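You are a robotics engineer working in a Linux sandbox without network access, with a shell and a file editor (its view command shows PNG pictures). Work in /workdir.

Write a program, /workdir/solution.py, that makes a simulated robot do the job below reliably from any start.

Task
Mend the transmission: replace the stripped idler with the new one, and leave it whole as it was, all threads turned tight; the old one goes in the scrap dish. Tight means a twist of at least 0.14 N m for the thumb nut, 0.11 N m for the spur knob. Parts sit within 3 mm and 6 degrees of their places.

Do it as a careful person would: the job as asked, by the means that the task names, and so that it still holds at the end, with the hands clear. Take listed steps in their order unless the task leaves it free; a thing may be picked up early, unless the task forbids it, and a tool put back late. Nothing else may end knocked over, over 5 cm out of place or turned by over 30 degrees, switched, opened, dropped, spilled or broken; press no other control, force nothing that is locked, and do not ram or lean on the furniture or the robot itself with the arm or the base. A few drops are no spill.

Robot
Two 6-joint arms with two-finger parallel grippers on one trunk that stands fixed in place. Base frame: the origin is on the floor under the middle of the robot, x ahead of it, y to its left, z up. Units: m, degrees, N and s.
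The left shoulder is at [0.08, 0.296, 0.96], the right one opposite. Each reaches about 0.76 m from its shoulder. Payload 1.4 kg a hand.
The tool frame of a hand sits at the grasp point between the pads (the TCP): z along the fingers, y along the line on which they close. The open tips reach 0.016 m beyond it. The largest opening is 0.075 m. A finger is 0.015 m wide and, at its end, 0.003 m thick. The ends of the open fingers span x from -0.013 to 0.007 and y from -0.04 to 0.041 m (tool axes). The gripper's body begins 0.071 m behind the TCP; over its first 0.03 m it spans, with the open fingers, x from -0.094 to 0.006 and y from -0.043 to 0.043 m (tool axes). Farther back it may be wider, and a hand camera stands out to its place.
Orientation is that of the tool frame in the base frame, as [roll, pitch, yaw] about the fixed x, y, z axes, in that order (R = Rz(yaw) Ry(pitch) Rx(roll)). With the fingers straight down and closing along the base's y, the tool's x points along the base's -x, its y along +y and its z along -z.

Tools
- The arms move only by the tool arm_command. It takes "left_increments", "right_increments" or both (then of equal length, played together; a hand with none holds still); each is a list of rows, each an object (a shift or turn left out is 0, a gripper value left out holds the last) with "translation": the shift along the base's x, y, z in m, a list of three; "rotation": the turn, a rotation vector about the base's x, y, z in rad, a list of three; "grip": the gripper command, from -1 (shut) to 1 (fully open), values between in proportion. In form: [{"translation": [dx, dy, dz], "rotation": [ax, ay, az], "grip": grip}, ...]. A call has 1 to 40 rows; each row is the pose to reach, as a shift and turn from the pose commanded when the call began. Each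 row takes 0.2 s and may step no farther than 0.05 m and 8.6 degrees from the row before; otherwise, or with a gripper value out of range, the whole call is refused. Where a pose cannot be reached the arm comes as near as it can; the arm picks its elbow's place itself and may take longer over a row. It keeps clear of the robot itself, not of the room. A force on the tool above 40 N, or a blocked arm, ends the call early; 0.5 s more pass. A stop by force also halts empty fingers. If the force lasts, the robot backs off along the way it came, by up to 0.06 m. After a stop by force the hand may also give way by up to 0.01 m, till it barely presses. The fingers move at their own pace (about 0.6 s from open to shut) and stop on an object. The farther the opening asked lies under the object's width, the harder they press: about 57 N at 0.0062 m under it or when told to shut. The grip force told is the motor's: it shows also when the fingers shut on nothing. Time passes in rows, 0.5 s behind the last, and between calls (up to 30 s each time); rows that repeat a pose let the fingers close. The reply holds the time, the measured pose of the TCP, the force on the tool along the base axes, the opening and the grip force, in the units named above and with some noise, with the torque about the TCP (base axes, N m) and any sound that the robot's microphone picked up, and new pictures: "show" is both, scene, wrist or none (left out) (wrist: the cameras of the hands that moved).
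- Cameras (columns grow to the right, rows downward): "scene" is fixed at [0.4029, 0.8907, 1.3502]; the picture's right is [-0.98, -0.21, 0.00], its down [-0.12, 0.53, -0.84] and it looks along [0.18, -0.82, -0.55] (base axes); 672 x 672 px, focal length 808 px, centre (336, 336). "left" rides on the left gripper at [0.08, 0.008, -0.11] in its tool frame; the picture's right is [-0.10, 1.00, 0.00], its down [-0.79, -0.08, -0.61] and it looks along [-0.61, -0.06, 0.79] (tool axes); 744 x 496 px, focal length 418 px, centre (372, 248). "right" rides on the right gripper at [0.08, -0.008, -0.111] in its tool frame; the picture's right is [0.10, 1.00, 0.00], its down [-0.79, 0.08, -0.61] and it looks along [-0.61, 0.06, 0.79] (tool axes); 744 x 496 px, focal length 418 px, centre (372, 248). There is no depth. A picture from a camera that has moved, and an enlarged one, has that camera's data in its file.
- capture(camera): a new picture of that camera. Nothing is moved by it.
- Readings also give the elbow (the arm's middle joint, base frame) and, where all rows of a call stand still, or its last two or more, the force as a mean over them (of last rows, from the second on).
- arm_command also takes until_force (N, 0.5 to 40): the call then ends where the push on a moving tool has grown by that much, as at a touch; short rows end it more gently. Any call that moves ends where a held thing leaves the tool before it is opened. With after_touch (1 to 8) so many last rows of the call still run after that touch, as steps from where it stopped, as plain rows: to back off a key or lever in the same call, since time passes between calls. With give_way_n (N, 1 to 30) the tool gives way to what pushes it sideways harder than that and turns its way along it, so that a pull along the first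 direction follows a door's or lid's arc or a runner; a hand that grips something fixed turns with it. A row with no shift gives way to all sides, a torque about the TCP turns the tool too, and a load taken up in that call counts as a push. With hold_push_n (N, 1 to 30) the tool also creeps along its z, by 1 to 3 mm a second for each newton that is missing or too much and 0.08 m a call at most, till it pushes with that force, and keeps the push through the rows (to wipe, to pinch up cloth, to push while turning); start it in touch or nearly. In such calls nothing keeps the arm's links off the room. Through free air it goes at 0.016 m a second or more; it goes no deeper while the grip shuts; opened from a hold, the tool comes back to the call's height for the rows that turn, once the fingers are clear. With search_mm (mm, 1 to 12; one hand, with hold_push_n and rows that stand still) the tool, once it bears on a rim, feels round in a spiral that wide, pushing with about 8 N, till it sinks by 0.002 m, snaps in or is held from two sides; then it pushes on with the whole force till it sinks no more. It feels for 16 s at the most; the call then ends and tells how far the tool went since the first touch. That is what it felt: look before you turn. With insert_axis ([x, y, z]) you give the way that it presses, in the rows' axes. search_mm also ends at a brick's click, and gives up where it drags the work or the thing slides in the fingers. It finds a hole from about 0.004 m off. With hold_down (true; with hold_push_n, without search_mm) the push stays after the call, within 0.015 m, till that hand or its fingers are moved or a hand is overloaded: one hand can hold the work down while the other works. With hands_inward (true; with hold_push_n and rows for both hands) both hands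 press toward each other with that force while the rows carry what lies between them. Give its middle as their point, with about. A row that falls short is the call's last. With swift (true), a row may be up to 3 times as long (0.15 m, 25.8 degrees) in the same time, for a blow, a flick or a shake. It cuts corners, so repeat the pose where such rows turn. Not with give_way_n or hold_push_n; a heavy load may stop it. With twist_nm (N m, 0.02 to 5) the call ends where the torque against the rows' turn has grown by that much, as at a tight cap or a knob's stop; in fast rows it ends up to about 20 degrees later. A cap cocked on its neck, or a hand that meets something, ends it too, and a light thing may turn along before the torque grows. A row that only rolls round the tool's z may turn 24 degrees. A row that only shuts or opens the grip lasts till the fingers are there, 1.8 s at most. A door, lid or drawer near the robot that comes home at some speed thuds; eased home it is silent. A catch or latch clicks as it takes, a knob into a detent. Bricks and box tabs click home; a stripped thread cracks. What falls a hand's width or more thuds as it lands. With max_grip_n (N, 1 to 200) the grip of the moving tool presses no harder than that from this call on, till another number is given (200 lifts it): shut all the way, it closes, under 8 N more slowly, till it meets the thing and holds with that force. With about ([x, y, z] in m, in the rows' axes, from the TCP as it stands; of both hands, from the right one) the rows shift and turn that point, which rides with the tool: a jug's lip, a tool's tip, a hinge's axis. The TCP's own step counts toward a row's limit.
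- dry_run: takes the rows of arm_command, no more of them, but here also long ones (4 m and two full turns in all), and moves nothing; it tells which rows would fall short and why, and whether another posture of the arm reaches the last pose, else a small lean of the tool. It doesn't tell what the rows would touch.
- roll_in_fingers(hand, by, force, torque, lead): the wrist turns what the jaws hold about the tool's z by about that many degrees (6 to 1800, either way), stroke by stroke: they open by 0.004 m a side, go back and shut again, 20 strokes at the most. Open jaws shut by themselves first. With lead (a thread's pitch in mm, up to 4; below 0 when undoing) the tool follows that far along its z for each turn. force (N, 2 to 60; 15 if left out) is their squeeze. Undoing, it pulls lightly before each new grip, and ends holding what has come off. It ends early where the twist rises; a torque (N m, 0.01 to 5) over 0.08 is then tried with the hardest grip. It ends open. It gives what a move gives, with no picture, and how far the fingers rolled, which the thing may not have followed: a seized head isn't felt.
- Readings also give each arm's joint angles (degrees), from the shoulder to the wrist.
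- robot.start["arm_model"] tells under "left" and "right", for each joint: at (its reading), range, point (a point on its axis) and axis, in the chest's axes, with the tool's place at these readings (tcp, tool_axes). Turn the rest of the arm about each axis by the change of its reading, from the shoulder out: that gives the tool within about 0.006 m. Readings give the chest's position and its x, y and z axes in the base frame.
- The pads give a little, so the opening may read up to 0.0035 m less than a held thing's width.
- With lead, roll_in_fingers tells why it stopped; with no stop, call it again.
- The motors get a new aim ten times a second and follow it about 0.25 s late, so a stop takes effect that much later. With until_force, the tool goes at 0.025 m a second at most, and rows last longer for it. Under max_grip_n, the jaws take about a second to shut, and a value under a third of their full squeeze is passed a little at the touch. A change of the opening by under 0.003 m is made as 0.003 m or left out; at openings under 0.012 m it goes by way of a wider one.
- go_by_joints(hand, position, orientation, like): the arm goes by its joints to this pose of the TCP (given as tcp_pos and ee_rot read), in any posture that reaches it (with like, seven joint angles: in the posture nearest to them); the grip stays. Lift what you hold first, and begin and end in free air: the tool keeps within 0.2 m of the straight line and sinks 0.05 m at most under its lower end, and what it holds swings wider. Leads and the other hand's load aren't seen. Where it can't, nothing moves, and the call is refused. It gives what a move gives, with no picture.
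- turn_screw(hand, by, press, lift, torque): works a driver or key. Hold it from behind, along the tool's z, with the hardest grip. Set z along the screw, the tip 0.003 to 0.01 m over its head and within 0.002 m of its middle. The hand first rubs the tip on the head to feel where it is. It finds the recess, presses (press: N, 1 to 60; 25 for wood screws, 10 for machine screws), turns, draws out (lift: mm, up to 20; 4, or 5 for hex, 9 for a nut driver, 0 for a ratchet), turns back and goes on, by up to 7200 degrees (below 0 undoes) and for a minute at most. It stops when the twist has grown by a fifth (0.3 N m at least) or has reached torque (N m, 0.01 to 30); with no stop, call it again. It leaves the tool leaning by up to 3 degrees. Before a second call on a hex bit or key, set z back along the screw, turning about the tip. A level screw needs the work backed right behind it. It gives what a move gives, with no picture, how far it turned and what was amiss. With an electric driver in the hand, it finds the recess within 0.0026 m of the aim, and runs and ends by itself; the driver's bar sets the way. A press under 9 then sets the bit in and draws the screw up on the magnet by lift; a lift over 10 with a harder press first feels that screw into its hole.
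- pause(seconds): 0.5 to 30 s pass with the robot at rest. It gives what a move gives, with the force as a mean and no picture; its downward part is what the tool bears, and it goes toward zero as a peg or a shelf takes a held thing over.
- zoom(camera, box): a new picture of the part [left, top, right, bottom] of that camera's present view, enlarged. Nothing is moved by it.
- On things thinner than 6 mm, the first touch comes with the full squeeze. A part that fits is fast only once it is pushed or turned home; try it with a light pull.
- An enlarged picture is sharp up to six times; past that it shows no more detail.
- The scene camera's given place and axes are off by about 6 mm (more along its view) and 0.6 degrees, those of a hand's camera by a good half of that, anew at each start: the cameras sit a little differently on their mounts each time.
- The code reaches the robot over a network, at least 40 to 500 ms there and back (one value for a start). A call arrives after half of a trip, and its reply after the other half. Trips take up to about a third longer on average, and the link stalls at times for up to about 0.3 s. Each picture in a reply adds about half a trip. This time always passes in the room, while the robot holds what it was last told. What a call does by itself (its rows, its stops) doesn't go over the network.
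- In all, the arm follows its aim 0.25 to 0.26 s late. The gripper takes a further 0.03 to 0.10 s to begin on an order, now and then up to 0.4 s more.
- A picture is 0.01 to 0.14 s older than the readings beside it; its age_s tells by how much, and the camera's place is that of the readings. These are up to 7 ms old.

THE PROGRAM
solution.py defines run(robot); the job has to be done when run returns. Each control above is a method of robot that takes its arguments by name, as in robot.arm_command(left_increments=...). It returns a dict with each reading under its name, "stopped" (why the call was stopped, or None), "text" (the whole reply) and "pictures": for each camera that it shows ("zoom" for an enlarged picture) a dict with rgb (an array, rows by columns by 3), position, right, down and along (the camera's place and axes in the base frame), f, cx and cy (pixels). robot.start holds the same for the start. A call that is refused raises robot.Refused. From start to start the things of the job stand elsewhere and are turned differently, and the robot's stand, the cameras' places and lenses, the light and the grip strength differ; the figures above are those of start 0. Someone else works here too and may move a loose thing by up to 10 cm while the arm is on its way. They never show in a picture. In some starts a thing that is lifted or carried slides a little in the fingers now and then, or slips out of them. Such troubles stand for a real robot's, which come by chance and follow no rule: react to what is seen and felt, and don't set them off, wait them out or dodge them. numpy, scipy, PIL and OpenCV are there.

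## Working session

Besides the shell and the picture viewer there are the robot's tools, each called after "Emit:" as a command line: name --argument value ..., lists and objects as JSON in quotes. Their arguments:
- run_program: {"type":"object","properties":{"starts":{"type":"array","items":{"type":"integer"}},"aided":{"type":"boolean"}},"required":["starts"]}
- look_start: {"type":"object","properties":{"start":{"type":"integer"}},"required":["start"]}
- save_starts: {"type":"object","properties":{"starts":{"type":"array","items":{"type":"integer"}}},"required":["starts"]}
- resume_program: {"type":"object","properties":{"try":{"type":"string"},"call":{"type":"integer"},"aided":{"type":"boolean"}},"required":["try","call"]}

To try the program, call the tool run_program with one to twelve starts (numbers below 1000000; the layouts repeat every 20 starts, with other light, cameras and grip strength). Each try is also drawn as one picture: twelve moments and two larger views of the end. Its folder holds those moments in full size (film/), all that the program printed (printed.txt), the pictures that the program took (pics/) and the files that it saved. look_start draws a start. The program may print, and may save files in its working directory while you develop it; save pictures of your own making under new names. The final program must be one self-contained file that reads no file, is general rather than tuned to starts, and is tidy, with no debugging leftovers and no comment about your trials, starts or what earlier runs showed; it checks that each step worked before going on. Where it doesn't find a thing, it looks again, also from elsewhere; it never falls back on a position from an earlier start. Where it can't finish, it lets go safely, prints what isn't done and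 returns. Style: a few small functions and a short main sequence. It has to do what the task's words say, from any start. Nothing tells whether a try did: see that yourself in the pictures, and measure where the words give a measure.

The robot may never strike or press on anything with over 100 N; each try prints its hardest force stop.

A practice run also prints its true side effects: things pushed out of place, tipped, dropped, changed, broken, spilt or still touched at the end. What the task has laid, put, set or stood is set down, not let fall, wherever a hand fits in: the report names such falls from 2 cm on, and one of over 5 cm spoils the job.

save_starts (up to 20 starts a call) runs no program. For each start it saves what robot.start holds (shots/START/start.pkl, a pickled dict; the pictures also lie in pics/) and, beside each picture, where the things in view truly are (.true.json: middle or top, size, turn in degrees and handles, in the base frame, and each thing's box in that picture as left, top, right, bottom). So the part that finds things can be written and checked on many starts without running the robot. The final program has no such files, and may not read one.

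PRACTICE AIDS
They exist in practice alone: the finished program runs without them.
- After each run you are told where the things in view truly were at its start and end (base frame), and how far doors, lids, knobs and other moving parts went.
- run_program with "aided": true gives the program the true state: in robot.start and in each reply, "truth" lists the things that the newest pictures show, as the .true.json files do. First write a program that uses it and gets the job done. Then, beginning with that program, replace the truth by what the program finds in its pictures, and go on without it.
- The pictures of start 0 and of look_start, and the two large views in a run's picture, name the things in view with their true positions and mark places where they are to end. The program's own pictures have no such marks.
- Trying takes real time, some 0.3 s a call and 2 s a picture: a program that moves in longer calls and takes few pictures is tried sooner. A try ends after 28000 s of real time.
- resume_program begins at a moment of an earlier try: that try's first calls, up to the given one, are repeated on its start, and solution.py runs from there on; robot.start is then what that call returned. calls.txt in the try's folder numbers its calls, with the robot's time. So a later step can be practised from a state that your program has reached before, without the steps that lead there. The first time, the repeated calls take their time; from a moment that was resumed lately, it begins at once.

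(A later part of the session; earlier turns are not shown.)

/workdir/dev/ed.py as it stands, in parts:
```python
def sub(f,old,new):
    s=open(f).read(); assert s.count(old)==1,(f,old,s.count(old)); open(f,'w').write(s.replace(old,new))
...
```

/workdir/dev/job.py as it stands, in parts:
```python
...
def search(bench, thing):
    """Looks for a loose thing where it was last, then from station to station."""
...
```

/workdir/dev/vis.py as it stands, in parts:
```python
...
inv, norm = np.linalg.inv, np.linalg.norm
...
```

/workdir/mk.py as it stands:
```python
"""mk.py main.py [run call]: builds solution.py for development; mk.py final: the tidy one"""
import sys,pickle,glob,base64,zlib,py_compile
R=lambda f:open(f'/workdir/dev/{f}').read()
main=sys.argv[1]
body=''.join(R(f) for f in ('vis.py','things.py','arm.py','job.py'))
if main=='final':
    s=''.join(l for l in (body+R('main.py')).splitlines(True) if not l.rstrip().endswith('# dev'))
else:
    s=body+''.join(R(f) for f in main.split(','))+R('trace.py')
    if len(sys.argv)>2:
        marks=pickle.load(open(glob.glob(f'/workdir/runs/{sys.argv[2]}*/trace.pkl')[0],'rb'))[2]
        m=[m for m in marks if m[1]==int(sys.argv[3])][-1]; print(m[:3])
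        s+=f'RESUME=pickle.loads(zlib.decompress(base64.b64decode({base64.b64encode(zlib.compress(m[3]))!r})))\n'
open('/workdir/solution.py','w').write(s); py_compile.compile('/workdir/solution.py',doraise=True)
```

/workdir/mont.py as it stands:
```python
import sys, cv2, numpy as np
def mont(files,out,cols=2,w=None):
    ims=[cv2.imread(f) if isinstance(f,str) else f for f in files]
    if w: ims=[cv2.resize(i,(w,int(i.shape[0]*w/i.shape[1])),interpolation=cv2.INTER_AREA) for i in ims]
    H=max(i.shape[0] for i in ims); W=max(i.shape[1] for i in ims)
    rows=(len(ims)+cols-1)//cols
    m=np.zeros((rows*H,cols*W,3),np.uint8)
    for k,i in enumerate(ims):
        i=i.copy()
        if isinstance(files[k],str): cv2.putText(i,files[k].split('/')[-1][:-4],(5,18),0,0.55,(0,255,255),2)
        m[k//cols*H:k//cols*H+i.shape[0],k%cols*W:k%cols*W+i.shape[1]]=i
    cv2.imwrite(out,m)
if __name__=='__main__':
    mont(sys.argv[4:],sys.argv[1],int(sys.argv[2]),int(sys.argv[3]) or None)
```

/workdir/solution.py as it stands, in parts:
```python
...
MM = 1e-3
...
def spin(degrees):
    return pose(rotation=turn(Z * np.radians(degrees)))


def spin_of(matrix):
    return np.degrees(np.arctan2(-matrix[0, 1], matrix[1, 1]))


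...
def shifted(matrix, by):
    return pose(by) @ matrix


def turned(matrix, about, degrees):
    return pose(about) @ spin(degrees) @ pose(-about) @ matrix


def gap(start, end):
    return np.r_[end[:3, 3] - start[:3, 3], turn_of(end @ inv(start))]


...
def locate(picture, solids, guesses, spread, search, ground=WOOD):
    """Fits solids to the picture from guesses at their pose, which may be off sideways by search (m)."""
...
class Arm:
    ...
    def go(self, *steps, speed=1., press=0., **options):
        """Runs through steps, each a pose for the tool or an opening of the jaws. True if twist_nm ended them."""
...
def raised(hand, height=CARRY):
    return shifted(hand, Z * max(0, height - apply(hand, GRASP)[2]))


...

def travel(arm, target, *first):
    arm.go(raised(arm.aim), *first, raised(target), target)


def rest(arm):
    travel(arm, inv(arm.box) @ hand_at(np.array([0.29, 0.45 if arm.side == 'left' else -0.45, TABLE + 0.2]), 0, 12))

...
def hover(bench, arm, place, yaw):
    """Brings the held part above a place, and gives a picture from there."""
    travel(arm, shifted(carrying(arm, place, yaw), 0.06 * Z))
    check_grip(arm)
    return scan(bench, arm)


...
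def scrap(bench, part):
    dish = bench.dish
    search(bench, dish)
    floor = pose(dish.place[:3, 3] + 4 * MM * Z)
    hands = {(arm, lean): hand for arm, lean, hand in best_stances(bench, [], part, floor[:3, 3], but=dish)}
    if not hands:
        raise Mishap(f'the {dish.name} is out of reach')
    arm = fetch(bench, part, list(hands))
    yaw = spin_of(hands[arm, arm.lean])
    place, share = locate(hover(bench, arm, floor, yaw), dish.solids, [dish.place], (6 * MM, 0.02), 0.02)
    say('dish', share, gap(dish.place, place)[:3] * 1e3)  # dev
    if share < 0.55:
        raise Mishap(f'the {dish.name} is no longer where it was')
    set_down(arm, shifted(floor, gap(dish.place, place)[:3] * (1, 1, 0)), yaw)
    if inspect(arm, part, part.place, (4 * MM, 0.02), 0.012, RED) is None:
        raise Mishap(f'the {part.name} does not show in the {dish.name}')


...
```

```bash
cd /workdir; mkdir -p bak/dev3; cp dev/{vis,things,arm,job,main,trace}.py bak/dev3/; cat dev/ed.py; cat > /tmp/e.py <<'E'
import sys; sys.path.insert(0,'/workdir/dev')
from ed import *
sub(J,"""def travel(arm, target, *first):
    arm.go(raised(arm.aim), *first, raised(target), target)
""","""def travel(arm, target, *first):
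    \"\"\"Goes to a pose at the height for carrying, turning the wrist the way that it has room for.\"\"\"
    start, end = raised(arm.aim), raised(target)
    midway = turned(start, start[:3, 3], (spin_of(end) - spin_of(start)) / 2)
    arm.go(start, *first, shifted(midway, gap(start, end)[:3] / 2), end, target)
""")
sub(J,"""    place, share = locate(hover(bench, arm, floor, yaw), dish.solids, [dish.place], (6 * MM, 0.02), 0.02)
""","""    guesses = [dish.place @ spin(angle) for angle in (0, -6, 6)]
    place, share = locate(hover(bench, arm, floor, yaw), dish.solids, guesses, (6 * MM, 0.04), 0.02)
""")
E
python3 /tmp/e.py; python3 mk.py final; wc solution.py; grep -nE "say\(|trace|truths|checkpoint|err\(|skip\(|dev" solution.py; awk 'length>120' solution.py | wc -l
```

```text
def sub(f,old,new):
    s=open(f).read(); assert s.count(old)==1,(f,old,s.count(old)); open(f,'w').write(s.replace(old,new))
def between(f,a,b,new):
    s=open(f).read(); i=s.index(a); j=s.index(b,i); open(f,'w').write(s[:i]+new+s[j:])
A,J,T,V,M='dev/arm.py','dev/job.py','dev/things.py','dev/vis.py','dev/main0.py'
 1213  7318 56341 solution.py
7
```

Emit:
run_program --starts '[100,101,102,103,104,105,106,107,108,109,110,111]'

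```text
start 100: the program ran to its end; ended at 1885 s after 1006 calls; force stops 0; side effects: none; picture: runs/030_start100/film.png
truly, at the start (base frame, m): idler middle [0.559, 0.036, 0.749], turned 127.0 degrees; transmission cover middle [0.56, 0.202, 0.775], turned -90.0 degrees; spur gear middle [0.56, 0.232, 0.796], turned -90.0 degrees; thumb nut middle [0.56, 0.272, 0.793], turned -90.0 degrees; thumb nut middle [0.56, 0.132, 0.793], turned -90.0 degrees; spur knob middle [0.56, 0.232, 0.81], turned -90.0 degrees; gear scrap top [0.528, -0.086, 0.744], turned -138.0 degrees; scrap dish middle [0.528, -0.086, 0.752], turned -138.0 degrees
truly, at the end (base frame, m): transmission cover middle [0.56, 0.202, 0.775], turned -90.0 degrees; spur gear middle [0.56, 0.232, 0.796], turned -87.0 degrees; thumb nut middle [0.56, 0.272, 0.793], turned -63.0 degrees; thumb nut middle [0.56, 0.132, 0.793], turned -65.0 degrees; spur knob middle [0.56, 0.232, 0.81], turned -28.0 degrees; stripped idler middle [0.534, -0.084, 0.753], turned -48.0 degrees; gear scrap top [0.529, -0.086, 0.744], turned -138.0 degrees

start 101: the program ran to its end; ended at 1555 s after 760 calls; force stops 0; side effects: none; picture: runs/030_start101/film.png
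truly, at the start (base frame, m): idler middle [0.286, 0.04, 0.749], turned -134.0 degrees; transmission cover middle [0.41, 0.102, 0.775], turned -90.0 degrees; spur gear middle [0.41, 0.132, 0.796], turned -90.0 degrees; thumb nut middle [0.41, 0.172, 0.793], turned -90.0 degrees; thumb nut middle [0.41, 0.032, 0.793], turned -90.0 degrees; spur knob middle [0.41, 0.132, 0.81], turned -90.0 degrees; gear scrap top [0.442, -0.207, 0.744], turned -76.0 degrees; scrap dish middle [0.442, -0.207, 0.752], turned -76.0 degrees
truly, at the end (base frame, m): transmission cover middle [0.41, 0.101, 0.775], turned -90.0 degrees; spur gear middle [0.41, 0.132, 0.796], turned -88.0 degrees; thumb nut middle [0.41, 0.172, 0.793], turned -41.0 degrees; thumb nut middle [0.41, 0.032, 0.793], turned 176.0 degrees; spur knob middle [0.41, 0.132, 0.81], turned -164.0 degrees; stripped idler middle [0.445, -0.208, 0.753], turned -49.0 degrees; gear scrap top [0.442, -0.207, 0.744], turned -76.0 degrees; scrap dish middle [0.442, -0.207, 0.752], turned -76.0 degrees

start 102: the program ran to its end; ended at 1745 s after 843 calls; force stops 0; side effects: none; picture: runs/030_start102/film.png
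truly, at the start (base frame, m): idler middle [0.333, -0.038, 0.749], turned -23.0 degrees; transmission cover middle [0.51, 0.102, 0.775], turned -90.0 degrees; spur gear middle [0.51, 0.132, 0.796], turned -90.0 degrees; thumb nut middle [0.51, 0.172, 0.793], turned -90.0 degrees; thumb nut middle [0.51, 0.032, 0.793], turned -90.0 degrees; spur knob middle [0.51, 0.132, 0.81], turned -90.0 degrees; gear scrap top [0.524, -0.21, 0.744], turned -91.0 degrees; scrap dish middle [0.524, -0.21, 0.752], turned -91.0 degrees
truly, at the end (base frame, m): transmission cover middle [0.51, 0.102, 0.775], turned -90.0 degrees; spur gear middle [0.51, 0.132, 0.796], turned -88.0 degrees; thumb nut middle [0.51, 0.172, 0.793], turned -61.0 degrees; thumb nut middle [0.51, 0.032, 0.793], turned -156.0 degrees; spur knob middle [0.51, 0.132, 0.81], turned -150.0 degrees; stripped idler middle [0.53, -0.212, 0.753], turned -60.0 degrees; gear scrap top [0.525, -0.21, 0.744], turned -91.0 degrees; scrap dish middle [0.525, -0.21, 0.752], turned -91.0 degrees

start 103: the program ran to its end; ended at 1663 s after 813 calls; force stops 0; side effects: none; picture: runs/030_start103/film.png
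truly, at the start (base frame, m): idler middle [0.337, 0.302, 0.749], turned -113.0 degrees; transmission cover middle [0.51, 0.202, 0.775], turned -90.0 degrees; spur gear middle [0.51, 0.232, 0.796], turned -90.0 degrees; thumb nut middle [0.51, 0.272, 0.793], turned -90.0 degrees; thumb nut middle [0.51, 0.132, 0.793], turned -90.0 degrees; spur knob middle [0.51, 0.232, 0.81], turned -90.0 degrees; gear scrap top [0.498, -0.032, 0.744], turned 52.0 degrees; scrap dish middle [0.498, -0.032, 0.752], turned 52.0 degrees
truly, at the end (base frame, m): transmission cover middle [0.509, 0.202, 0.775], turned -90.0 degrees; spur gear middle [0.509, 0.232, 0.796], turned -89.0 degrees; thumb nut middle [0.51, 0.272, 0.793], turned -40.0 degrees; thumb nut middle [0.51, 0.132, 0.793], turned -35.0 degrees; spur knob middle [0.51, 0.232, 0.81], turned -12.0 degrees; stripped idler middle [0.502, -0.036, 0.753], turned -35.0 degrees; gear scrap top [0.498, -0.032, 0.744], turned 52.0 degrees

start 104: the program ran to its end; ended at 1734 s after 790 calls; force stops 0; side effects: none; picture: runs/030_start104/film.png
truly, at the start (base frame, m): idler middle [0.442, -0.056, 0.749], turned 21.0 degrees; transmission cover middle [0.41, 0.102, 0.775], turned -90.0 degrees; spur gear middle [0.41, 0.132, 0.796], turned -90.0 degrees; thumb nut middle [0.41, 0.172, 0.793], turned -90.0 degrees; thumb nut middle [0.41, 0.032, 0.793], turned -90.0 degrees; spur knob middle [0.41, 0.132, 0.81], turned -90.0 degrees; gear scrap top [0.579, -0.105, 0.744], turned -120.0 degrees; scrap dish middle [0.579, -0.105, 0.752], turned -120.0 degrees; leaflet middle [0.68, 0.212, 0.873], turned -84.0 degrees
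truly, at the end (base frame, m): transmission cover middle [0.41, 0.103, 0.775], turned -90.0 degrees; spur gear middle [0.409, 0.132, 0.796], turned -88.0 degrees; thumb nut middle [0.41, 0.172, 0.793], turned -37.0 degrees; thumb nut middle [0.41, 0.032, 0.793], turned -37.0 degrees; spur knob middle [0.41, 0.132, 0.81], turned -13.0 degrees; stripped idler middle [0.588, -0.103, 0.753], turned -47.0 degrees; gear scrap top [0.58, -0.105, 0.744], turned -120.0 degrees

start 105: the program ran to its end; ended at 1647 s after 732 calls; force stops 0; side effects: none; picture: runs/030_start105/film.png
truly, at the start (base frame, m): idler middle [0.53, 0.12, 0.749], turned -153.0 degrees; transmission cover middle [0.46, 0.252, 0.775], turned -90.0 degrees; spur gear middle [0.46, 0.282, 0.796], turned -90.0 degrees; thumb nut middle [0.46, 0.322, 0.793], turned -90.0 degrees; thumb nut middle [0.46, 0.182, 0.793], turned -90.0 degrees; spur knob middle [0.46, 0.282, 0.81], turned -90.0 degrees; gear scrap top [0.54, -0.082, 0.744], turned -63.0 degrees; scrap dish middle [0.54, -0.082, 0.752], turned -63.0 degrees; leaflet middle [0.718, 0.314, 0.873], turned -81.0 degrees
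truly, at the end (base frame, m): transmission cover middle [0.46, 0.252, 0.775], turned -91.0 degrees; spur gear middle [0.46, 0.282, 0.796], turned 29.0 degrees; thumb nut middle [0.46, 0.322, 0.793], turned -40.0 degrees; thumb nut middle [0.46, 0.182, 0.793], turned -39.0 degrees; spur knob middle [0.46, 0.282, 0.81], turned -148.0 degrees; stripped idler middle [0.546, -0.081, 0.753], turned -48.0 degrees; gear scrap top [0.54, -0.082, 0.744], turned -63.0 degrees

start 106: the program ran to its end; ended at 1664 s after 788 calls; force stops 0; side effects: none; picture: runs/030_start106/film.png
truly, at the start (base frame, m): idler middle [0.305, -0.042, 0.749], turned -52.0 degrees; transmission cover middle [0.41, 0.102, 0.775], turned -90.0 degrees; spur gear middle [0.41, 0.132, 0.796], turned -90.0 degrees; thumb nut middle [0.41, 0.172, 0.793], turned -90.0 degrees; thumb nut middle [0.41, 0.032, 0.793], turned -90.0 degrees; spur knob middle [0.41, 0.132, 0.81], turned -90.0 degrees; scrap dish middle [0.469, -0.237, 0.752], turned -57.0 degrees
truly, at the end (base frame, m): transmission cover middle [0.409, 0.102, 0.775], turned -90.0 degrees; spur gear middle [0.409, 0.132, 0.796], turned -88.0 degrees; thumb nut middle [0.41, 0.172, 0.793], turned -58.0 degrees; thumb nut middle [0.41, 0.032, 0.793], turned -40.0 degrees; spur knob middle [0.41, 0.132, 0.81], turned -16.0 degrees; stripped idler middle [0.474, -0.238, 0.753], turned -64.0 degrees; gear scrap top [0.47, -0.237, 0.744], turned -57.0 degrees; scrap dish middle [0.47, -0.237, 0.752], turned -57.0 degrees; leaflet middle [0.615, 0.226, 0.873], turned -88.0 degrees

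start 107: the program ran to its end; ended at 1534 s after 752 calls; force stops 0; side effects: none; picture: runs/030_start107/film.png
truly, at the start (base frame, m): idler middle [0.324, -0.003, 0.749], turned 34.0 degrees; transmission cover middle [0.36, 0.152, 0.775], turned -90.0 degrees; spur gear middle [0.36, 0.182, 0.796], turned -90.0 degrees; thumb nut middle [0.36, 0.222, 0.793], turned -90.0 degrees; thumb nut middle [0.36, 0.082, 0.793], turned -90.0 degrees; spur knob middle [0.36, 0.182, 0.81], turned -90.0 degrees; gear scrap top [0.462, -0.045, 0.744], turned -99.0 degrees; scrap dish middle [0.462, -0.045, 0.752], turned -99.0 degrees; leaflet middle [0.639, 0.17, 0.873], turned -87.0 degrees
truly, at the end (base frame, m): transmission cover middle [0.36, 0.152, 0.775], turned -90.0 degrees; spur gear middle [0.359, 0.182, 0.796], turned -88.0 degrees; thumb nut middle [0.36, 0.222, 0.793], turned -33.0 degrees; thumb nut middle [0.36, 0.082, 0.793], turned -40.0 degrees; spur knob middle [0.36, 0.182, 0.81], turned -37.0 degrees; stripped idler middle [0.466, -0.05, 0.753], turned -34.0 degrees

start 108: the program ran to its end; ended at 1795 s after 757 calls; force stops 0; side effects: none; picture: runs/030_start108/film.png
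truly, at the start (base frame, m): idler middle [0.283, 0.011, 0.749], turned 175.0 degrees; transmission cover middle [0.41, 0.202, 0.775], turned -90.0 degrees; spur gear middle [0.41, 0.232, 0.796], turned -90.0 degrees; thumb nut middle [0.41, 0.272, 0.793], turned -90.0 degrees; thumb nut middle [0.41, 0.132, 0.793], turned -90.0 degrees; spur knob middle [0.41, 0.232, 0.81], turned -90.0 degrees; gear scrap top [0.4, 0.007, 0.744], turned -24.0 degrees; scrap dish middle [0.4, 0.007, 0.752], turned -24.0 degrees; leaflet middle [0.627, 0.219, 0.873], turned -85.0 degrees
truly, at the end (base frame, m): transmission cover middle [0.41, 0.202, 0.775], turned -90.0 degrees; spur gear middle [0.409, 0.232, 0.796], turned -88.0 degrees; thumb nut middle [0.41, 0.272, 0.793], turned -45.0 degrees; thumb nut middle [0.41, 0.132, 0.793], turned -40.0 degrees; spur knob middle [0.41, 0.232, 0.81], turned -24.0 degrees; stripped idler middle [0.405, 0.006, 0.753], turned -33.0 degrees; gear scrap top [0.401, 0.007, 0.744], turned -24.0 degrees; leaflet middle [0.627, 0.219, 0.873], turned -85.0 degrees

start 109: the program ran to its end; ended at 827 s after 414 calls; force stops 1, the hardest at 40 N; side effects: none; picture: runs/030_start109/film.png
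truly, at the start (base frame, m): idler middle [0.394, 0.073, 0.749], turned -170.0 degrees; transmission cover middle [0.41, 0.202, 0.775], turned -90.0 degrees; spur gear middle [0.41, 0.232, 0.796], turned -90.0 degrees; thumb nut middle [0.41, 0.272, 0.793], turned -90.0 degrees; thumb nut middle [0.41, 0.132, 0.793], turned -90.0 degrees; spur knob middle [0.41, 0.232, 0.81], turned -90.0 degrees; gear scrap top [0.357, -0.076, 0.744], turned 175.0 degrees; scrap dish middle [0.357, -0.076, 0.752], turned 175.0 degrees; leaflet middle [0.653, 0.194, 0.873], turned -89.0 degrees
truly, at the end (base frame, m): top gear middle [0.41, 0.232, 0.78], turned -90.0 degrees; output gear middle [0.41, 0.173, 0.771], turned -90.0 degrees; idler middle [0.394, 0.073, 0.749], turned -170.0 degrees; transmission cover middle [0.379, 0.261, 0.779], turned -62.0 degrees; spur gear middle [0.306, 0.191, 0.747], turned -60.0 degrees; thumb nut middle [0.314, 0.281, 0.747], turned -64.0 degrees; thumb nut middle [0.261, 0.238, 0.747], turned 165.0 degrees; spur knob middle [0.306, 0.253, 0.747], turned -165.0 degrees; gear scrap top [0.357, -0.076, 0.744], turned 175.0 degrees; scrap dish middle [0.357, -0.076, 0.752], turned 175.0 degrees; leaflet middle [0.653, 0.194, 0.873], turned -89.0 degrees
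Trouble: the left arm stopped in row 3 (left hand): the force on the tool passed its limit at 40 N (the readings are from after the stop); the commanded pose is now the measured one
Trouble: the left arm stopped in row 9 (left hand): the held thing left the tool; the commanded pose is now the measured one
Trouble: the cover was not found
Trouble: the cover was not found
Trouble: the cover was not found
Trouble: the cover was not found
Not done: take off the cover, scrap the stripped idler, fit the new idler, fit the cover, fit the left thumb nut, fit the right thumb nut, fit the spur gear, fit the spur knob

start 110: the program ran to its end; ended at 1843 s after 894 calls; force stops 0; side effects: none; picture: runs/030_start110/film.png
truly, at the start (base frame, m): idler middle [0.545, -0.096, 0.749], turned -59.0 degrees; transmission cover middle [0.51, 0.052, 0.775], turned -90.0 degrees; spur gear middle [0.51, 0.082, 0.796], turned -90.0 degrees; thumb nut middle [0.51, 0.122, 0.793], turned -90.0 degrees; thumb nut middle [0.51, -0.018, 0.793], turned -90.0 degrees; spur knob middle [0.51, 0.082, 0.81], turned -90.0 degrees; gear scrap top [0.534, -0.265, 0.744], turned -66.0 degrees; scrap dish middle [0.534, -0.265, 0.752], turned -66.0 degrees
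truly, at the end (base frame, m): transmission cover middle [0.51, 0.052, 0.775], turned -91.0 degrees; spur gear middle [0.511, 0.082, 0.796], turned -88.0 degrees; thumb nut middle [0.51, 0.122, 0.793], turned -39.0 degrees; thumb nut middle [0.51, -0.018, 0.793], turned -125.0 degrees; spur knob middle [0.51, 0.082, 0.81], turned -149.0 degrees; stripped idler middle [0.539, -0.265, 0.753], turned -61.0 degrees; gear scrap top [0.535, -0.265, 0.744], turned -66.0 degrees; scrap dish middle [0.535, -0.265, 0.752], turned -66.0 degrees
Trouble: the cover does not go home

start 111: the program ran to its end; ended at 1881 s after 962 calls; force stops 0; side effects: none; picture: runs/030_start111/film.png
truly, at the start (base frame, m): idler middle [0.611, -0.004, 0.749], turned -132.0 degrees; transmission cover middle [0.56, 0.152, 0.775], turned -90.0 degrees; spur gear middle [0.56, 0.182, 0.796], turned -90.0 degrees; thumb nut middle [0.56, 0.222, 0.793], turned -90.0 degrees; thumb nut middle [0.56, 0.082, 0.793], turned -90.0 degrees; spur knob middle [0.56, 0.182, 0.81], turned -90.0 degrees; gear scrap top [0.502, -0.125, 0.744], turned -103.0 degrees; scrap dish middle [0.502, -0.125, 0.752], turned -103.0 degrees
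truly, at the end (base frame, m): transmission cover middle [0.561, 0.152, 0.775], turned -90.0 degrees; spur gear middle [0.56, 0.182, 0.796], turned -88.0 degrees; thumb nut middle [0.56, 0.222, 0.793], turned -42.0 degrees; thumb nut middle [0.56, 0.082, 0.793], turned -110.0 degrees; spur knob middle [0.56, 0.182, 0.81], turned -28.0 degrees; stripped idler middle [0.505, -0.123, 0.753], turned -48.0 degrees; gear scrap top [0.502, -0.125, 0.744], turned -103.0 degrees; scrap dish middle [0.502, -0.125, 0.752], turned -103.0 degrees
```

```bash
cd /workdir; head -c 600 runs/030_start109/calls.txt; echo; grep -n -i "stop" runs/030_start109/calls.txt | cut -c1-200 | head; sed -n 325,365p runs/030_start109/calls.txt | cut -c1-200; ls runs/030_start109/pics/*.png | tail -60 | xargs -n1 basename | tr '\n' ' '
```

```text
1 3.6 s arm_command
2 5.4 s arm_command
3 5.4 s capture
4 8.9 s arm_command
5 9.0 s capture
6 11.0 s arm_command
7 11.1 s capture
8 13.3 s arm_command
9 13.4 s capture
10 16.2 s arm_command
11 16.3 s capture
12 19.5 s arm_command
13 23.0 s arm_command
14 23.0 s capture
15 25.1 s arm_command
16 25.1 s capture
17 27.2 s arm_command
18 27.2 s capture
19 29.3 s arm_command
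20 29.4 s capture
21 31.5 s arm_command
22 31.5 s capture
23 31.8 s zoom
24 33.6 s arm_command
25 33.7 s capture
26 37.8 s arm_command
27 41.8 s arm_command
28 41.9 s capture
29 42.2 s zoom
30 43.1 s arm_command
31 43.9 s arm_co
325 701.4 s arm_command
326 703.2 s arm_command
327 703.2 s capture
328 705.6 s arm_command
329 705.7 s capture
330 707.9 s arm_command
331 707.9 s capture
332 710.3 s arm_command
333 710.4 s capture
334 712.7 s arm_command
335 712.8 s capture
336 715.6 s arm_command
337 715.7 s capture
338 717.9 s arm_command
339 718.0 s capture
340 720.1 s arm_command
341 720.2 s capture
342 722.9 s arm_command
343 723.0 s capture
344 725.2 s arm_command
345 725.2 s capture
346 730.4 s arm_command
347 732.6 s arm_command
348 732.7 s capture
349 733.8 s arm_command
350 734.6 s arm_command
351 735.4 s go_by_joints
352 739.3 s arm_command
353 739.3 s capture
354 741.2 s arm_command
355 741.2 s capture
356 746.4 s arm_command
357 748.2 s arm_command
358 748.3 s capture
359 750.7 s arm_command
360 750.8 s capture
361 753.0 s arm_command
362 753.0 s capture
363 755.4 s arm_command
364 755.5 s capture
365 757.8 s arm_command
239_zoom.png 240_left.png 251_left.png 252_zoom.png 314_zoom.png 315_left.png 326_left.png 327_zoom.png 339_left.png 341_left.png 343_left.png 345_left.png 347_left.png 349_left.png 351_left.png 353_left.png 355_left.png 357_left.png 359_left.png 361_left.png 365_right.png 370_right.png 372_right.png 375_left.png 377_left.png 379_left.png 381_left.png 383_left.png 385_left.png 387_left.png 389_left.png 392_left.png 394_left.png 397_right.png 402_right.png 404_right.png 407_left.png 409_left.png 411_left.png 413_left.png 415_left.png 417_left.png 420_left.png 422_left.png 424_left.png 426_left.png 429_right.png 434_right.png 436_right.png 439_left.png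 441_left.png 443_left.png 445_left.png 447_left.png 450_left.png 452_left.png 454_left.png 456_left.png 458_left.png 461_right.png 
```

View /workdir/runs/030_start109/film.png

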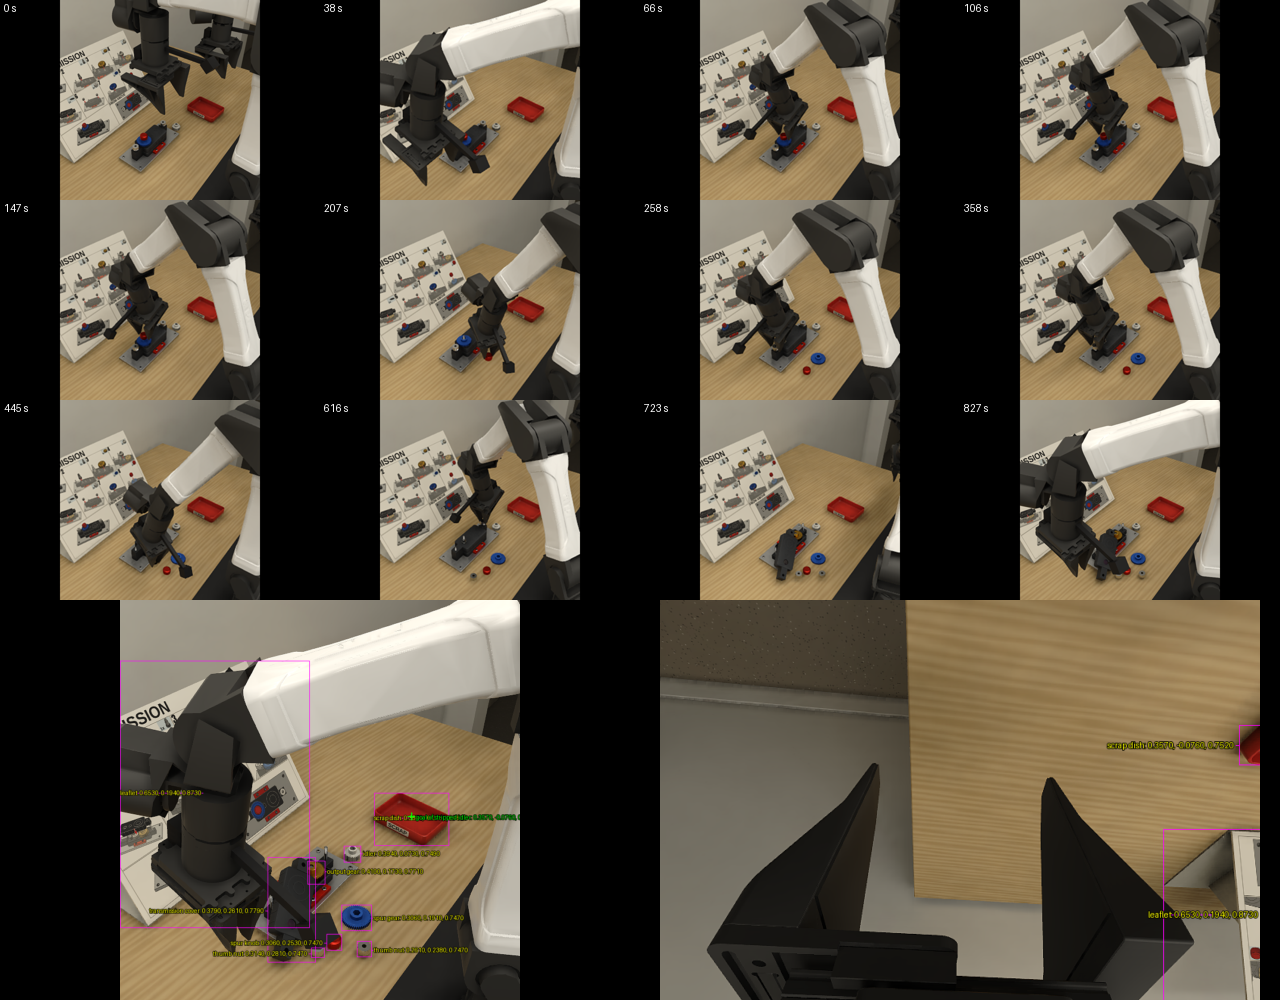

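```bash
cd /workdir; cp solution.py bak/final_030.py; python3 mk.py main.py
```

```text
(no output)
```

Emit:
run_program --starts '[109,110]' --aided true

```text
start 109: the program ran to its end; ended at 1512 s after 725 calls; force stops 0; side effects: none; picture: runs/031_start109/film.png
truly, at the start (base frame, m): idler middle [0.394, 0.073, 0.749], turned -170.0 degrees; transmission cover middle [0.41, 0.202, 0.775], turned -90.0 degrees; spur gear middle [0.41, 0.232, 0.796], turned -90.0 degrees; thumb nut middle [0.41, 0.272, 0.793], turned -90.0 degrees; thumb nut middle [0.41, 0.132, 0.793], turned -90.0 degrees; spur knob middle [0.41, 0.232, 0.81], turned -90.0 degrees; gear scrap top [0.357, -0.076, 0.744], turned 175.0 degrees; scrap dish middle [0.357, -0.076, 0.752], turned 175.0 degrees; leaflet middle [0.653, 0.194, 0.873], turned -89.0 degrees
truly, at the end (base frame, m): transmission cover middle [0.41, 0.202, 0.775], turned -90.0 degrees; spur gear middle [0.409, 0.232, 0.796], turned -88.0 degrees; thumb nut middle [0.41, 0.272, 0.793], turned -54.0 degrees; thumb nut middle [0.41, 0.132, 0.793], turned 178.0 degrees; spur knob middle [0.41, 0.232, 0.81], turned -6.0 degrees; stripped idler middle [0.362, -0.079, 0.753], turned -31.0 degrees; gear scrap top [0.357, -0.076, 0.744], turned 175.0 degrees; scrap dish middle [0.357, -0.076, 0.752], turned 175.0 degrees

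start 110: the program ran to its end; ended at 1832 s after 901 calls; force stops 0; side effects: none; picture: runs/031_start110/film.png
truly, at the start (base frame, m): idler middle [0.545, -0.096, 0.749], turned -59.0 degrees; transmission cover middle [0.51, 0.052, 0.775], turned -90.0 degrees; spur gear middle [0.51, 0.082, 0.796], turned -90.0 degrees; thumb nut middle [0.51, 0.122, 0.793], turned -90.0 degrees; thumb nut middle [0.51, -0.018, 0.793], turned -90.0 degrees; spur knob middle [0.51, 0.082, 0.81], turned -90.0 degrees; gear scrap top [0.534, -0.265, 0.744], turned -66.0 degrees; scrap dish middle [0.534, -0.265, 0.752], turned -66.0 degrees
truly, at the end (base frame, m): transmission cover middle [0.51, 0.051, 0.775], turned -90.0 degrees; spur gear middle [0.51, 0.082, 0.796], turned -88.0 degrees; thumb nut middle [0.51, 0.122, 0.793], turned -51.0 degrees; thumb nut middle [0.51, -0.018, 0.793], turned -160.0 degrees; spur knob middle [0.51, 0.082, 0.81], turned -151.0 degrees; stripped idler middle [0.538, -0.265, 0.753], turned -64.0 degrees; gear scrap top [0.535, -0.265, 0.744], turned -66.0 degrees; scrap dish middle [0.535, -0.265, 0.752], turned -66.0 degrees
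```

```bash
cd /workdir; sed -n 284,312p runs/030_start109/calls.txt | tr '\n' ';'; echo; grep -n -A12 "== step 8" runs/031_start109/log.txt | cut -c1-200; python3 - <<'E'
import sys; sys.path.insert(0,'/workdir')
from mont import mont
import cv2
mont([cv2.imread(f'/workdir/runs/030_start109/pics/{n}.png') for n in ('326_left','327_zoom','339_left','341_left')],'/tmp/m1.png',2,744)
E
```

```text
284 641.7 s arm_command;285 642.9 s arm_command;286 645.9 s arm_command;287 649.3 s arm_command;288 650.5 s arm_command;289 651.3 s arm_command;290 652.1 s go_by_joints;291 654.4 s arm_command;292 654.4 s capture;293 656.2 s arm_command;294 656.3 s capture;295 658.2 s arm_command;296 658.3 s capture;297 660.7 s arm_command;298 660.7 s capture;299 662.9 s arm_command;300 663.0 s capture;301 665.4 s arm_command;302 665.4 s capture;303 667.7 s arm_command;304 667.8 s capture;305 670.7 s arm_command;306 670.8 s capture;307 672.9 s arm_command;308 673.0 s capture;309 675.1 s arm_command;310 675.2 s capture;311 677.9 s arm_command;312 678.0 s capture;
128:[270] == step 8
129-[270] take hold cover 20 [-90]
130-[272] #33 n20 f418 share 0.98 d [0.6 0.1 0.7] [ 0.1  0.2 -0. ]
131-   truth transmission cover [ 0.  0. 35.] -90.0 0;
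132-[273] #34 n2 f427 share 0.88 d [-0.  -0.4  0.2] [ 0.2  0.1 -0. ]
133-[273] height cover 0.6 [-0.1 -0.4  0.2]
134-[284] grip cover | l t643 pads [-0.6  0.6 37.7] lag [-1.6  0.  -1.3] -0.1 F [-0.3 -0.7  0.3] Tz -0.01 w 54.6 sq 45.7
135-[285] == holding cover
136-[287] #35 n2 f418 share 0.97 d [ 0.1 -0.1  0.8] [-0.1  0.1  0.1]
137-[287] in hand cover [ 0.1 -0.2  0.8 -0.1  0.1  0.1] err [-0.6  2.6 -0.5] yaw 29.0 tilt 1
138-[288] park cover [-105.  215.    0.] 30.0 57.0
139-[290] #36 n2 f418 share 0.97 d [-0.  -0.   0.1] [-0.1 -0.  -0. ]
140-[290] in hand cover [-0.  -0.1  0.1 -0.1 -0.  -0. ] err [-1.9  1.6  0.5] yaw 59.0 tilt 1
```

View /tmp/m1.png

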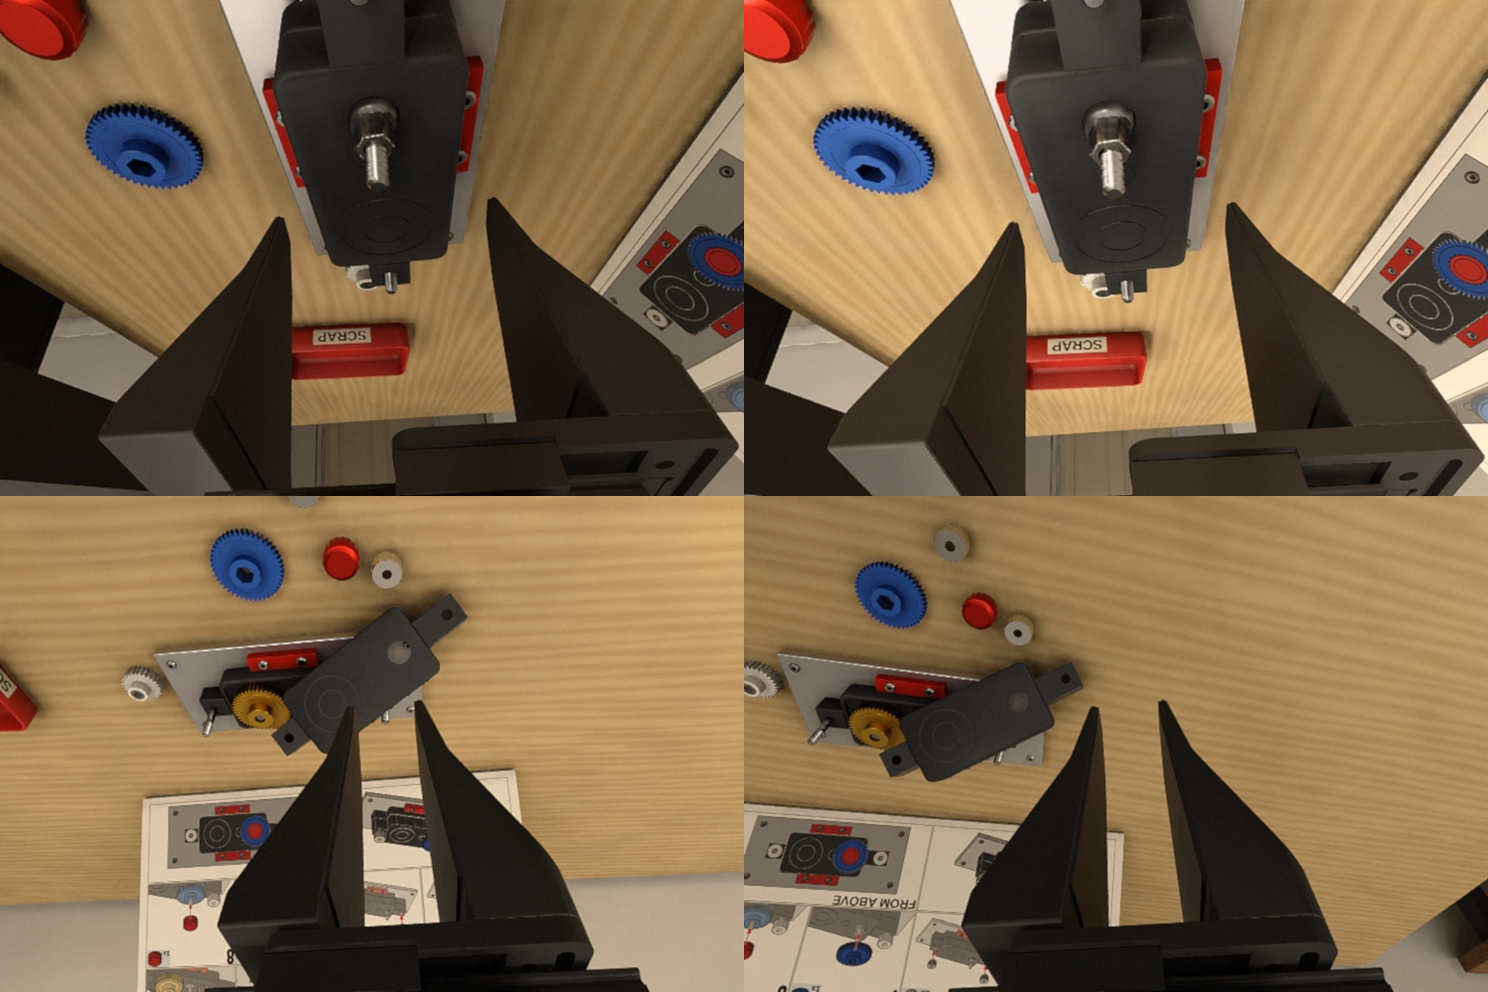

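```bash
cd /workdir; sed -n 268,290p runs/030_start109/calls.txt | tr '\n' ';'; ls runs/030_start109/film; cat > solution.py <<'E'
from PIL import Image
def run(robot):
    print('\n'.join(l for l in robot.start['text'].split('\n') if not l.startswith(('right','chest'))))
    for c in ('left','scene'): robot.capture(camera=c)
E
```

```text
268 626.3 s zoom;269 626.5 s capture;270 628.0 s arm_command;271 629.0 s arm_command;272 630.0 s arm_command;273 631.1 s arm_command;274 632.0 s arm_command;275 633.0 s arm_command;276 633.8 s arm_command;277 635.2 s arm_command;278 636.0 s arm_command;279 638.6 s arm_command;280 638.6 s capture;281 638.9 s zoom;282 639.8 s arm_command;283 640.5 s arm_command;284 641.7 s arm_command;285 642.9 s arm_command;286 645.9 s arm_command;287 649.3 s arm_command;288 650.5 s arm_command;289 651.3 s arm_command;290 652.1 s go_by_joints;00_0s.png
01_38s.png
02_66s.png
03_106s.png
04_147s.png
05_207s.png
06_258s.png
07_358s.png
08_445s.png
09_616s.png
10_723s.png
11_827s.png
```

Emit:
resume_program --try "030_start109" --call 285 --aided true

```text
start 109: the program ran to its end; ended at 643 s after 2 calls; force stops 1, the hardest at 40 N; side effects: trans cover is still touched; picture: runs/032_start109/film.png
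truly, at the start (base frame, m): idler middle [0.394, 0.073, 0.749], turned -170.0 degrees; transmission cover middle [0.41, 0.202, 0.775], turned -90.0 degrees; spur gear middle [0.41, 0.232, 0.796], turned -90.0 degrees; thumb nut middle [0.41, 0.272, 0.793], turned -90.0 degrees; thumb nut middle [0.41, 0.132, 0.793], turned -90.0 degrees; spur knob middle [0.41, 0.232, 0.81], turned -90.0 degrees; gear scrap top [0.357, -0.076, 0.744], turned 175.0 degrees; scrap dish middle [0.357, -0.076, 0.752], turned 175.0 degrees; leaflet middle [0.653, 0.194, 0.873], turned -89.0 degrees
truly, at the end (base frame, m): top gear middle [0.41, 0.232, 0.78], turned -90.0 degrees; idler middle [0.394, 0.073, 0.749], turned -170.0 degrees; transmission cover middle [0.41, 0.202, 0.776], turned -90.0 degrees; spur gear middle [0.306, 0.191, 0.747], turned -60.0 degrees; thumb nut middle [0.322, 0.297, 0.747], turned -46.0 degrees; thumb nut middle [0.261, 0.238, 0.747], turned 165.0 degrees; spur knob middle [0.306, 0.253, 0.747], turned -165.0 degrees; gear scrap top [0.357, -0.076, 0.744], turned 175.0 degrees; leaflet middle [0.653, 0.194, 0.873], turned -89.0 degrees; scrap dish middle [0.357, -0.076, 0.752], turned 175.0 degrees
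t: 642.9
left_tcp_pos: [0.4109, 0.205, 0.7876]
left_ee_rot: [178.9, 17.9, 89.2]
left_wrist_force: [-1.7, -0.7, 1.0]
left_mean force: [-1.5, -0.22, 0.65]
left_ft_torque: [0.09, -0.02, 0.04]
left_grip_width: 0.0546
left_grasp_force: 44.6
left_joint angles: [13.8, 30.1, 0.0, 111.7, 32.9, 72.8, -76.0]
left_elbow: [0.2077, 0.263, 1.1879]
left joints allow a turn about the tool's z of: [40.0, -200.0]
stops so far: 1, the hardest at 40 N
```

Emit:
resume_program --try "030_start109" --call 286 --aided true

```text
start 109: the program ran to its end; ended at 646 s after 2 calls; force stops 0; side effects: trans cover is still touched; picture: runs/033_start109/film.png
truly, at the start (base frame, m): idler middle [0.394, 0.073, 0.749], turned -170.0 degrees; transmission cover middle [0.41, 0.202, 0.775], turned -90.0 degrees; spur gear middle [0.41, 0.232, 0.796], turned -90.0 degrees; thumb nut middle [0.41, 0.272, 0.793], turned -90.0 degrees; thumb nut middle [0.41, 0.132, 0.793], turned -90.0 degrees; spur knob middle [0.41, 0.232, 0.81], turned -90.0 degrees; gear scrap top [0.357, -0.076, 0.744], turned 175.0 degrees; scrap dish middle [0.357, -0.076, 0.752], turned 175.0 degrees; leaflet middle [0.653, 0.194, 0.873], turned -89.0 degrees
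truly, at the end (base frame, m): top gear middle [0.41, 0.232, 0.78], turned -90.0 degrees; output gear middle [0.41, 0.173, 0.771], turned -90.0 degrees; idler middle [0.394, 0.073, 0.749], turned -170.0 degrees; transmission cover middle [0.407, 0.203, 0.837], turned -90.0 degrees; spur gear middle [0.306, 0.191, 0.747], turned -60.0 degrees; thumb nut middle [0.322, 0.297, 0.747], turned -46.0 degrees; thumb nut middle [0.261, 0.238, 0.747], turned 165.0 degrees; spur knob middle [0.306, 0.253, 0.747], turned -165.0 degrees; stripped idler middle [0.41, 0.209, 0.771], turned -90.0 degrees; gear scrap top [0.357, -0.076, 0.744], turned 175.0 degrees; leaflet middle [0.653, 0.194, 0.873], turned -89.0 degrees; scrap dish middle [0.357, -0.076, 0.752], turned 175.0 degrees
t: 645.9
left_tcp_pos: [0.4087, 0.2061, 0.849]
left_ee_rot: [179.7, 17.6, 89.3]
left_wrist_force: [-0.2, -0.7, -1.6]
left_ft_torque: [-0.03, -0.05, 0.01]
left_grip_width: 0.0546
left_grasp_force: 45.6
left_joint angles: [13.8, 23.3, 0.0, 105.8, 46.5, 72.9, -76.2]
left_elbow: [0.181, 0.2701, 1.2028]
left joints allow a turn about the tool's z of: [40.0, -200.0]
stops so far: 1, the hardest at 40 N
```

```bash
cd /workdir; grep -n "go_by" runs/030_start109/calls.txt | tr '\n' ';'; echo; sed -n 236,270p runs/030_start109/calls.txt | cut -d' ' -f1,2,4 | tr '\n' ';'
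```

```text
190:190 434.6 s go_by_joints;290:290 652.1 s go_by_joints;320:320 690.3 s go_by_joints;351:351 735.4 s go_by_joints;382:382 780.2 s go_by_joints;413:413 824.9 s go_by_joints;
236 528.0 arm_command;237 532.6 arm_command;238 533.4 arm_command;239 534.6 arm_command;240 538.6 arm_command;241 543.6 arm_command;242 544.8 arm_command;243 548.8 arm_command;244 553.9 arm_command;245 555.1 arm_command;246 559.2 arm_command;247 564.2 arm_command;248 565.4 arm_command;249 569.4 arm_command;250 574.3 arm_command;251 575.7 arm_command;252 579.7 arm_command;253 584.4 arm_command;254 585.6 arm_command;255 589.6 arm_command;256 594.4 arm_command;257 595.8 arm_command;258 599.8 arm_command;259 604.6 arm_command;260 605.8 arm_command;261 609.8 arm_command;262 614.6 arm_command;263 615.8 arm_command;264 619.8 arm_command;265 621.0 arm_command;266 622.4 arm_command;267 626.2 arm_command;268 626.3 zoom;269 626.5 capture;270 628.0 arm_command;
```

Emit:
resume_program --try "030_start109" --call 287 --aided true

```text
start 109: the program ran to its end; ended at 651 s after 2 calls; force stops 0; side effects: trans cover is still touched; picture: runs/034_start109/film.png
truly, at the start (base frame, m): idler middle [0.394, 0.073, 0.749], turned -170.0 degrees; transmission cover middle [0.41, 0.202, 0.775], turned -90.0 degrees; spur gear middle [0.41, 0.232, 0.796], turned -90.0 degrees; thumb nut middle [0.41, 0.272, 0.793], turned -90.0 degrees; thumb nut middle [0.41, 0.132, 0.793], turned -90.0 degrees; spur knob middle [0.41, 0.232, 0.81], turned -90.0 degrees; gear scrap top [0.357, -0.076, 0.744], turned 175.0 degrees; scrap dish middle [0.357, -0.076, 0.752], turned 175.0 degrees; leaflet middle [0.653, 0.194, 0.873], turned -89.0 degrees
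truly, at the end (base frame, m): idler middle [0.394, 0.073, 0.749], turned -170.0 degrees; transmission cover middle [0.275, 0.398, 0.811], turned 60.0 degrees; spur gear middle [0.306, 0.191, 0.747], turned -60.0 degrees; thumb nut middle [0.261, 0.238, 0.747], turned 165.0 degrees; spur knob middle [0.306, 0.253, 0.747], turned -165.0 degrees; gear scrap top [0.357, -0.076, 0.744], turned 175.0 degrees; leaflet middle [0.653, 0.194, 0.873], turned -89.0 degrees; scrap dish middle [0.357, -0.076, 0.752], turned 175.0 degrees
t: 650.9
left_tcp_pos: [0.2714, 0.3976, 0.824]
left_ee_rot: [178.5, 21.8, -120.8]
left_wrist_force: [-4.1, -2.5, 0.3]
left_ft_torque: [0.04, -0.01, -0.04]
left_grip_width: 0.0546
left_grasp_force: 45.6
left_joint angles: [-20.8, -4.3, 0.0, 146.7, 21.1, 104.6, 36.6]
left_elbow: [0.06, 0.3001, 1.2228]
left joints allow a turn about the tool's z of: [170.0, -80.0]
stops so far: 1, the hardest at 40 N
```

```bash
cd /workdir; grep -h "in hand" runs/02[5-9]*/log.txt runs/031*/log.txt | wc -l; grep "in hand" runs/02[5-9]*/log.txt runs/031*/log.txt | python3 -c "
import sys,re
import numpy as np
for l in sys.stdin:
    m=re.search(r'in hand ([a-z ]+) \[([^\]]*)\]',l)
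    if not m: print(l[5:90].strip()); continue
    v=np.array(m[2].split(),float)
    if np.linalg.norm(v[:3])>4 or np.linalg.norm(v[3:5])>5: print(l[5:17],l.split(':')[1].split()[0],m[1],v)
"; sed -n 183,191p runs/030_start109/calls.txt | tr '\n' ';'
```

```text
507
025_start1/l [287] cover [ 0.2 -0.  -5.7 -0.3  0.  -0.3]
026_start30/ [373] stripped idler [ 4.2  0.  -0.1  0.7 -0.1 -0.4]
026_start32/ [362] new idler [-0.6 -5.2 -0.  -0.4  0.9 -0.4]
028_start34/ [372] stripped idler [ 4.   1.1 -0.1  0.1  0.4  0.2]
028_start37/ [279] cover [-0.3 -0.1 -6.7 -0.3 -0.6  0.2]
029_start50/log.txt:[422] MISHAP? not made out in hand new idler
029_start50/log.txt:[424] MISHAP? not made out in hand new idler
029_start51/ [391] new idler [-1.6 -0.5 -3.8  0.5 -0.1  0.3]
031_start110 [474] cover [-0.1  0.6 -4.8 -0.2 -0.3  0.3]
183 425.0 s arm_command;184 426.0 s arm_command;185 427.0 s arm_command;186 427.7 s arm_command;187 429.0 s arm_command;188 430.0 s arm_command;189 433.8 s arm_command;190 434.6 s go_by_joints;191 437.8 s arm_command;
```

```bash
cd /workdir; sed -n 168,200p runs/030_start109/calls.txt | cut -d' ' -f1,2,4| tr '\n' ';'
```

```text
168 394.7 arm_command;169 399.7 arm_command;170 400.9 arm_command;171 404.9 arm_command;172 409.7 arm_command;173 410.9 arm_command;174 414.9 arm_command;175 416.1 arm_command;176 417.7 arm_command;177 420.3 arm_command;178 420.3 zoom;179 420.5 capture;180 422.1 arm_command;181 423.0 arm_command;182 424.0 arm_command;183 425.0 arm_command;184 426.0 arm_command;185 427.0 arm_command;186 427.7 arm_command;187 429.0 arm_command;188 430.0 arm_command;189 433.8 arm_command;190 434.6 go_by_joints;191 437.8 arm_command;192 437.8 zoom;193 438.7 arm_command;194 439.5 arm_command;195 440.7 arm_command;196 441.9 arm_command;197 442.6 arm_command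;198 444.6 arm_command;199 444.7 zoom;200 444.9 capture;
```

Emit:
resume_program --try "030_start109" --call 187 --aided true

```text
start 109: the program ran to its end; ended at 429 s after 2 calls; force stops 1, the hardest at 40 N; side effects: none; picture: runs/035_start109/film.png
truly, at the start (base frame, m): idler middle [0.394, 0.073, 0.749], turned -170.0 degrees; transmission cover middle [0.41, 0.202, 0.775], turned -90.0 degrees; spur gear middle [0.41, 0.232, 0.796], turned -90.0 degrees; thumb nut middle [0.41, 0.272, 0.793], turned -90.0 degrees; thumb nut middle [0.41, 0.132, 0.793], turned -90.0 degrees; spur knob middle [0.41, 0.232, 0.81], turned -90.0 degrees; gear scrap top [0.357, -0.076, 0.744], turned 175.0 degrees; scrap dish middle [0.357, -0.076, 0.752], turned 175.0 degrees; leaflet middle [0.653, 0.194, 0.873], turned -89.0 degrees
truly, at the end (base frame, m): idler middle [0.394, 0.073, 0.749], turned -170.0 degrees; transmission cover middle [0.41, 0.202, 0.775], turned -90.0 degrees; spur gear middle [0.306, 0.191, 0.747], turned -60.0 degrees; thumb nut middle [0.32, 0.296, 0.747], turned -16.0 degrees; thumb nut middle [0.41, 0.132, 0.793], turned -90.0 degrees; spur knob middle [0.306, 0.253, 0.747], turned -165.0 degrees; gear scrap top [0.357, -0.076, 0.744], turned 175.0 degrees; leaflet middle [0.653, 0.194, 0.873], turned -89.0 degrees; scrap dish middle [0.357, -0.076, 0.752], turned 175.0 degrees
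t: 429.0
left_tcp_pos: [0.3147, 0.298, 0.7579]
left_ee_rot: [177.2, 18.7, 164.3]
left_wrist_force: [2.7, 0.1, -2.6]
left_mean force: [-2.54, -0.42, 9.13]
left_ft_torque: [0.02, -0.08, -0.03]
left_grip_width: 0.0328
left_grasp_force: 0.1
left_joint angles: [1.6, 14.7, 0.0, 148.0, -1.5, 88.2, -13.4]
left_elbow: [0.1467, 0.298, 1.2149]
left joints allow a turn about the tool's z of: [110.0, -140.0]
stops so far: 1, the hardest at 40 N
stopped in row 3 (left hand): the force on the tool passed its limit at 40 N (the readings are from after the stop); the commanded pose is now the measured one
```

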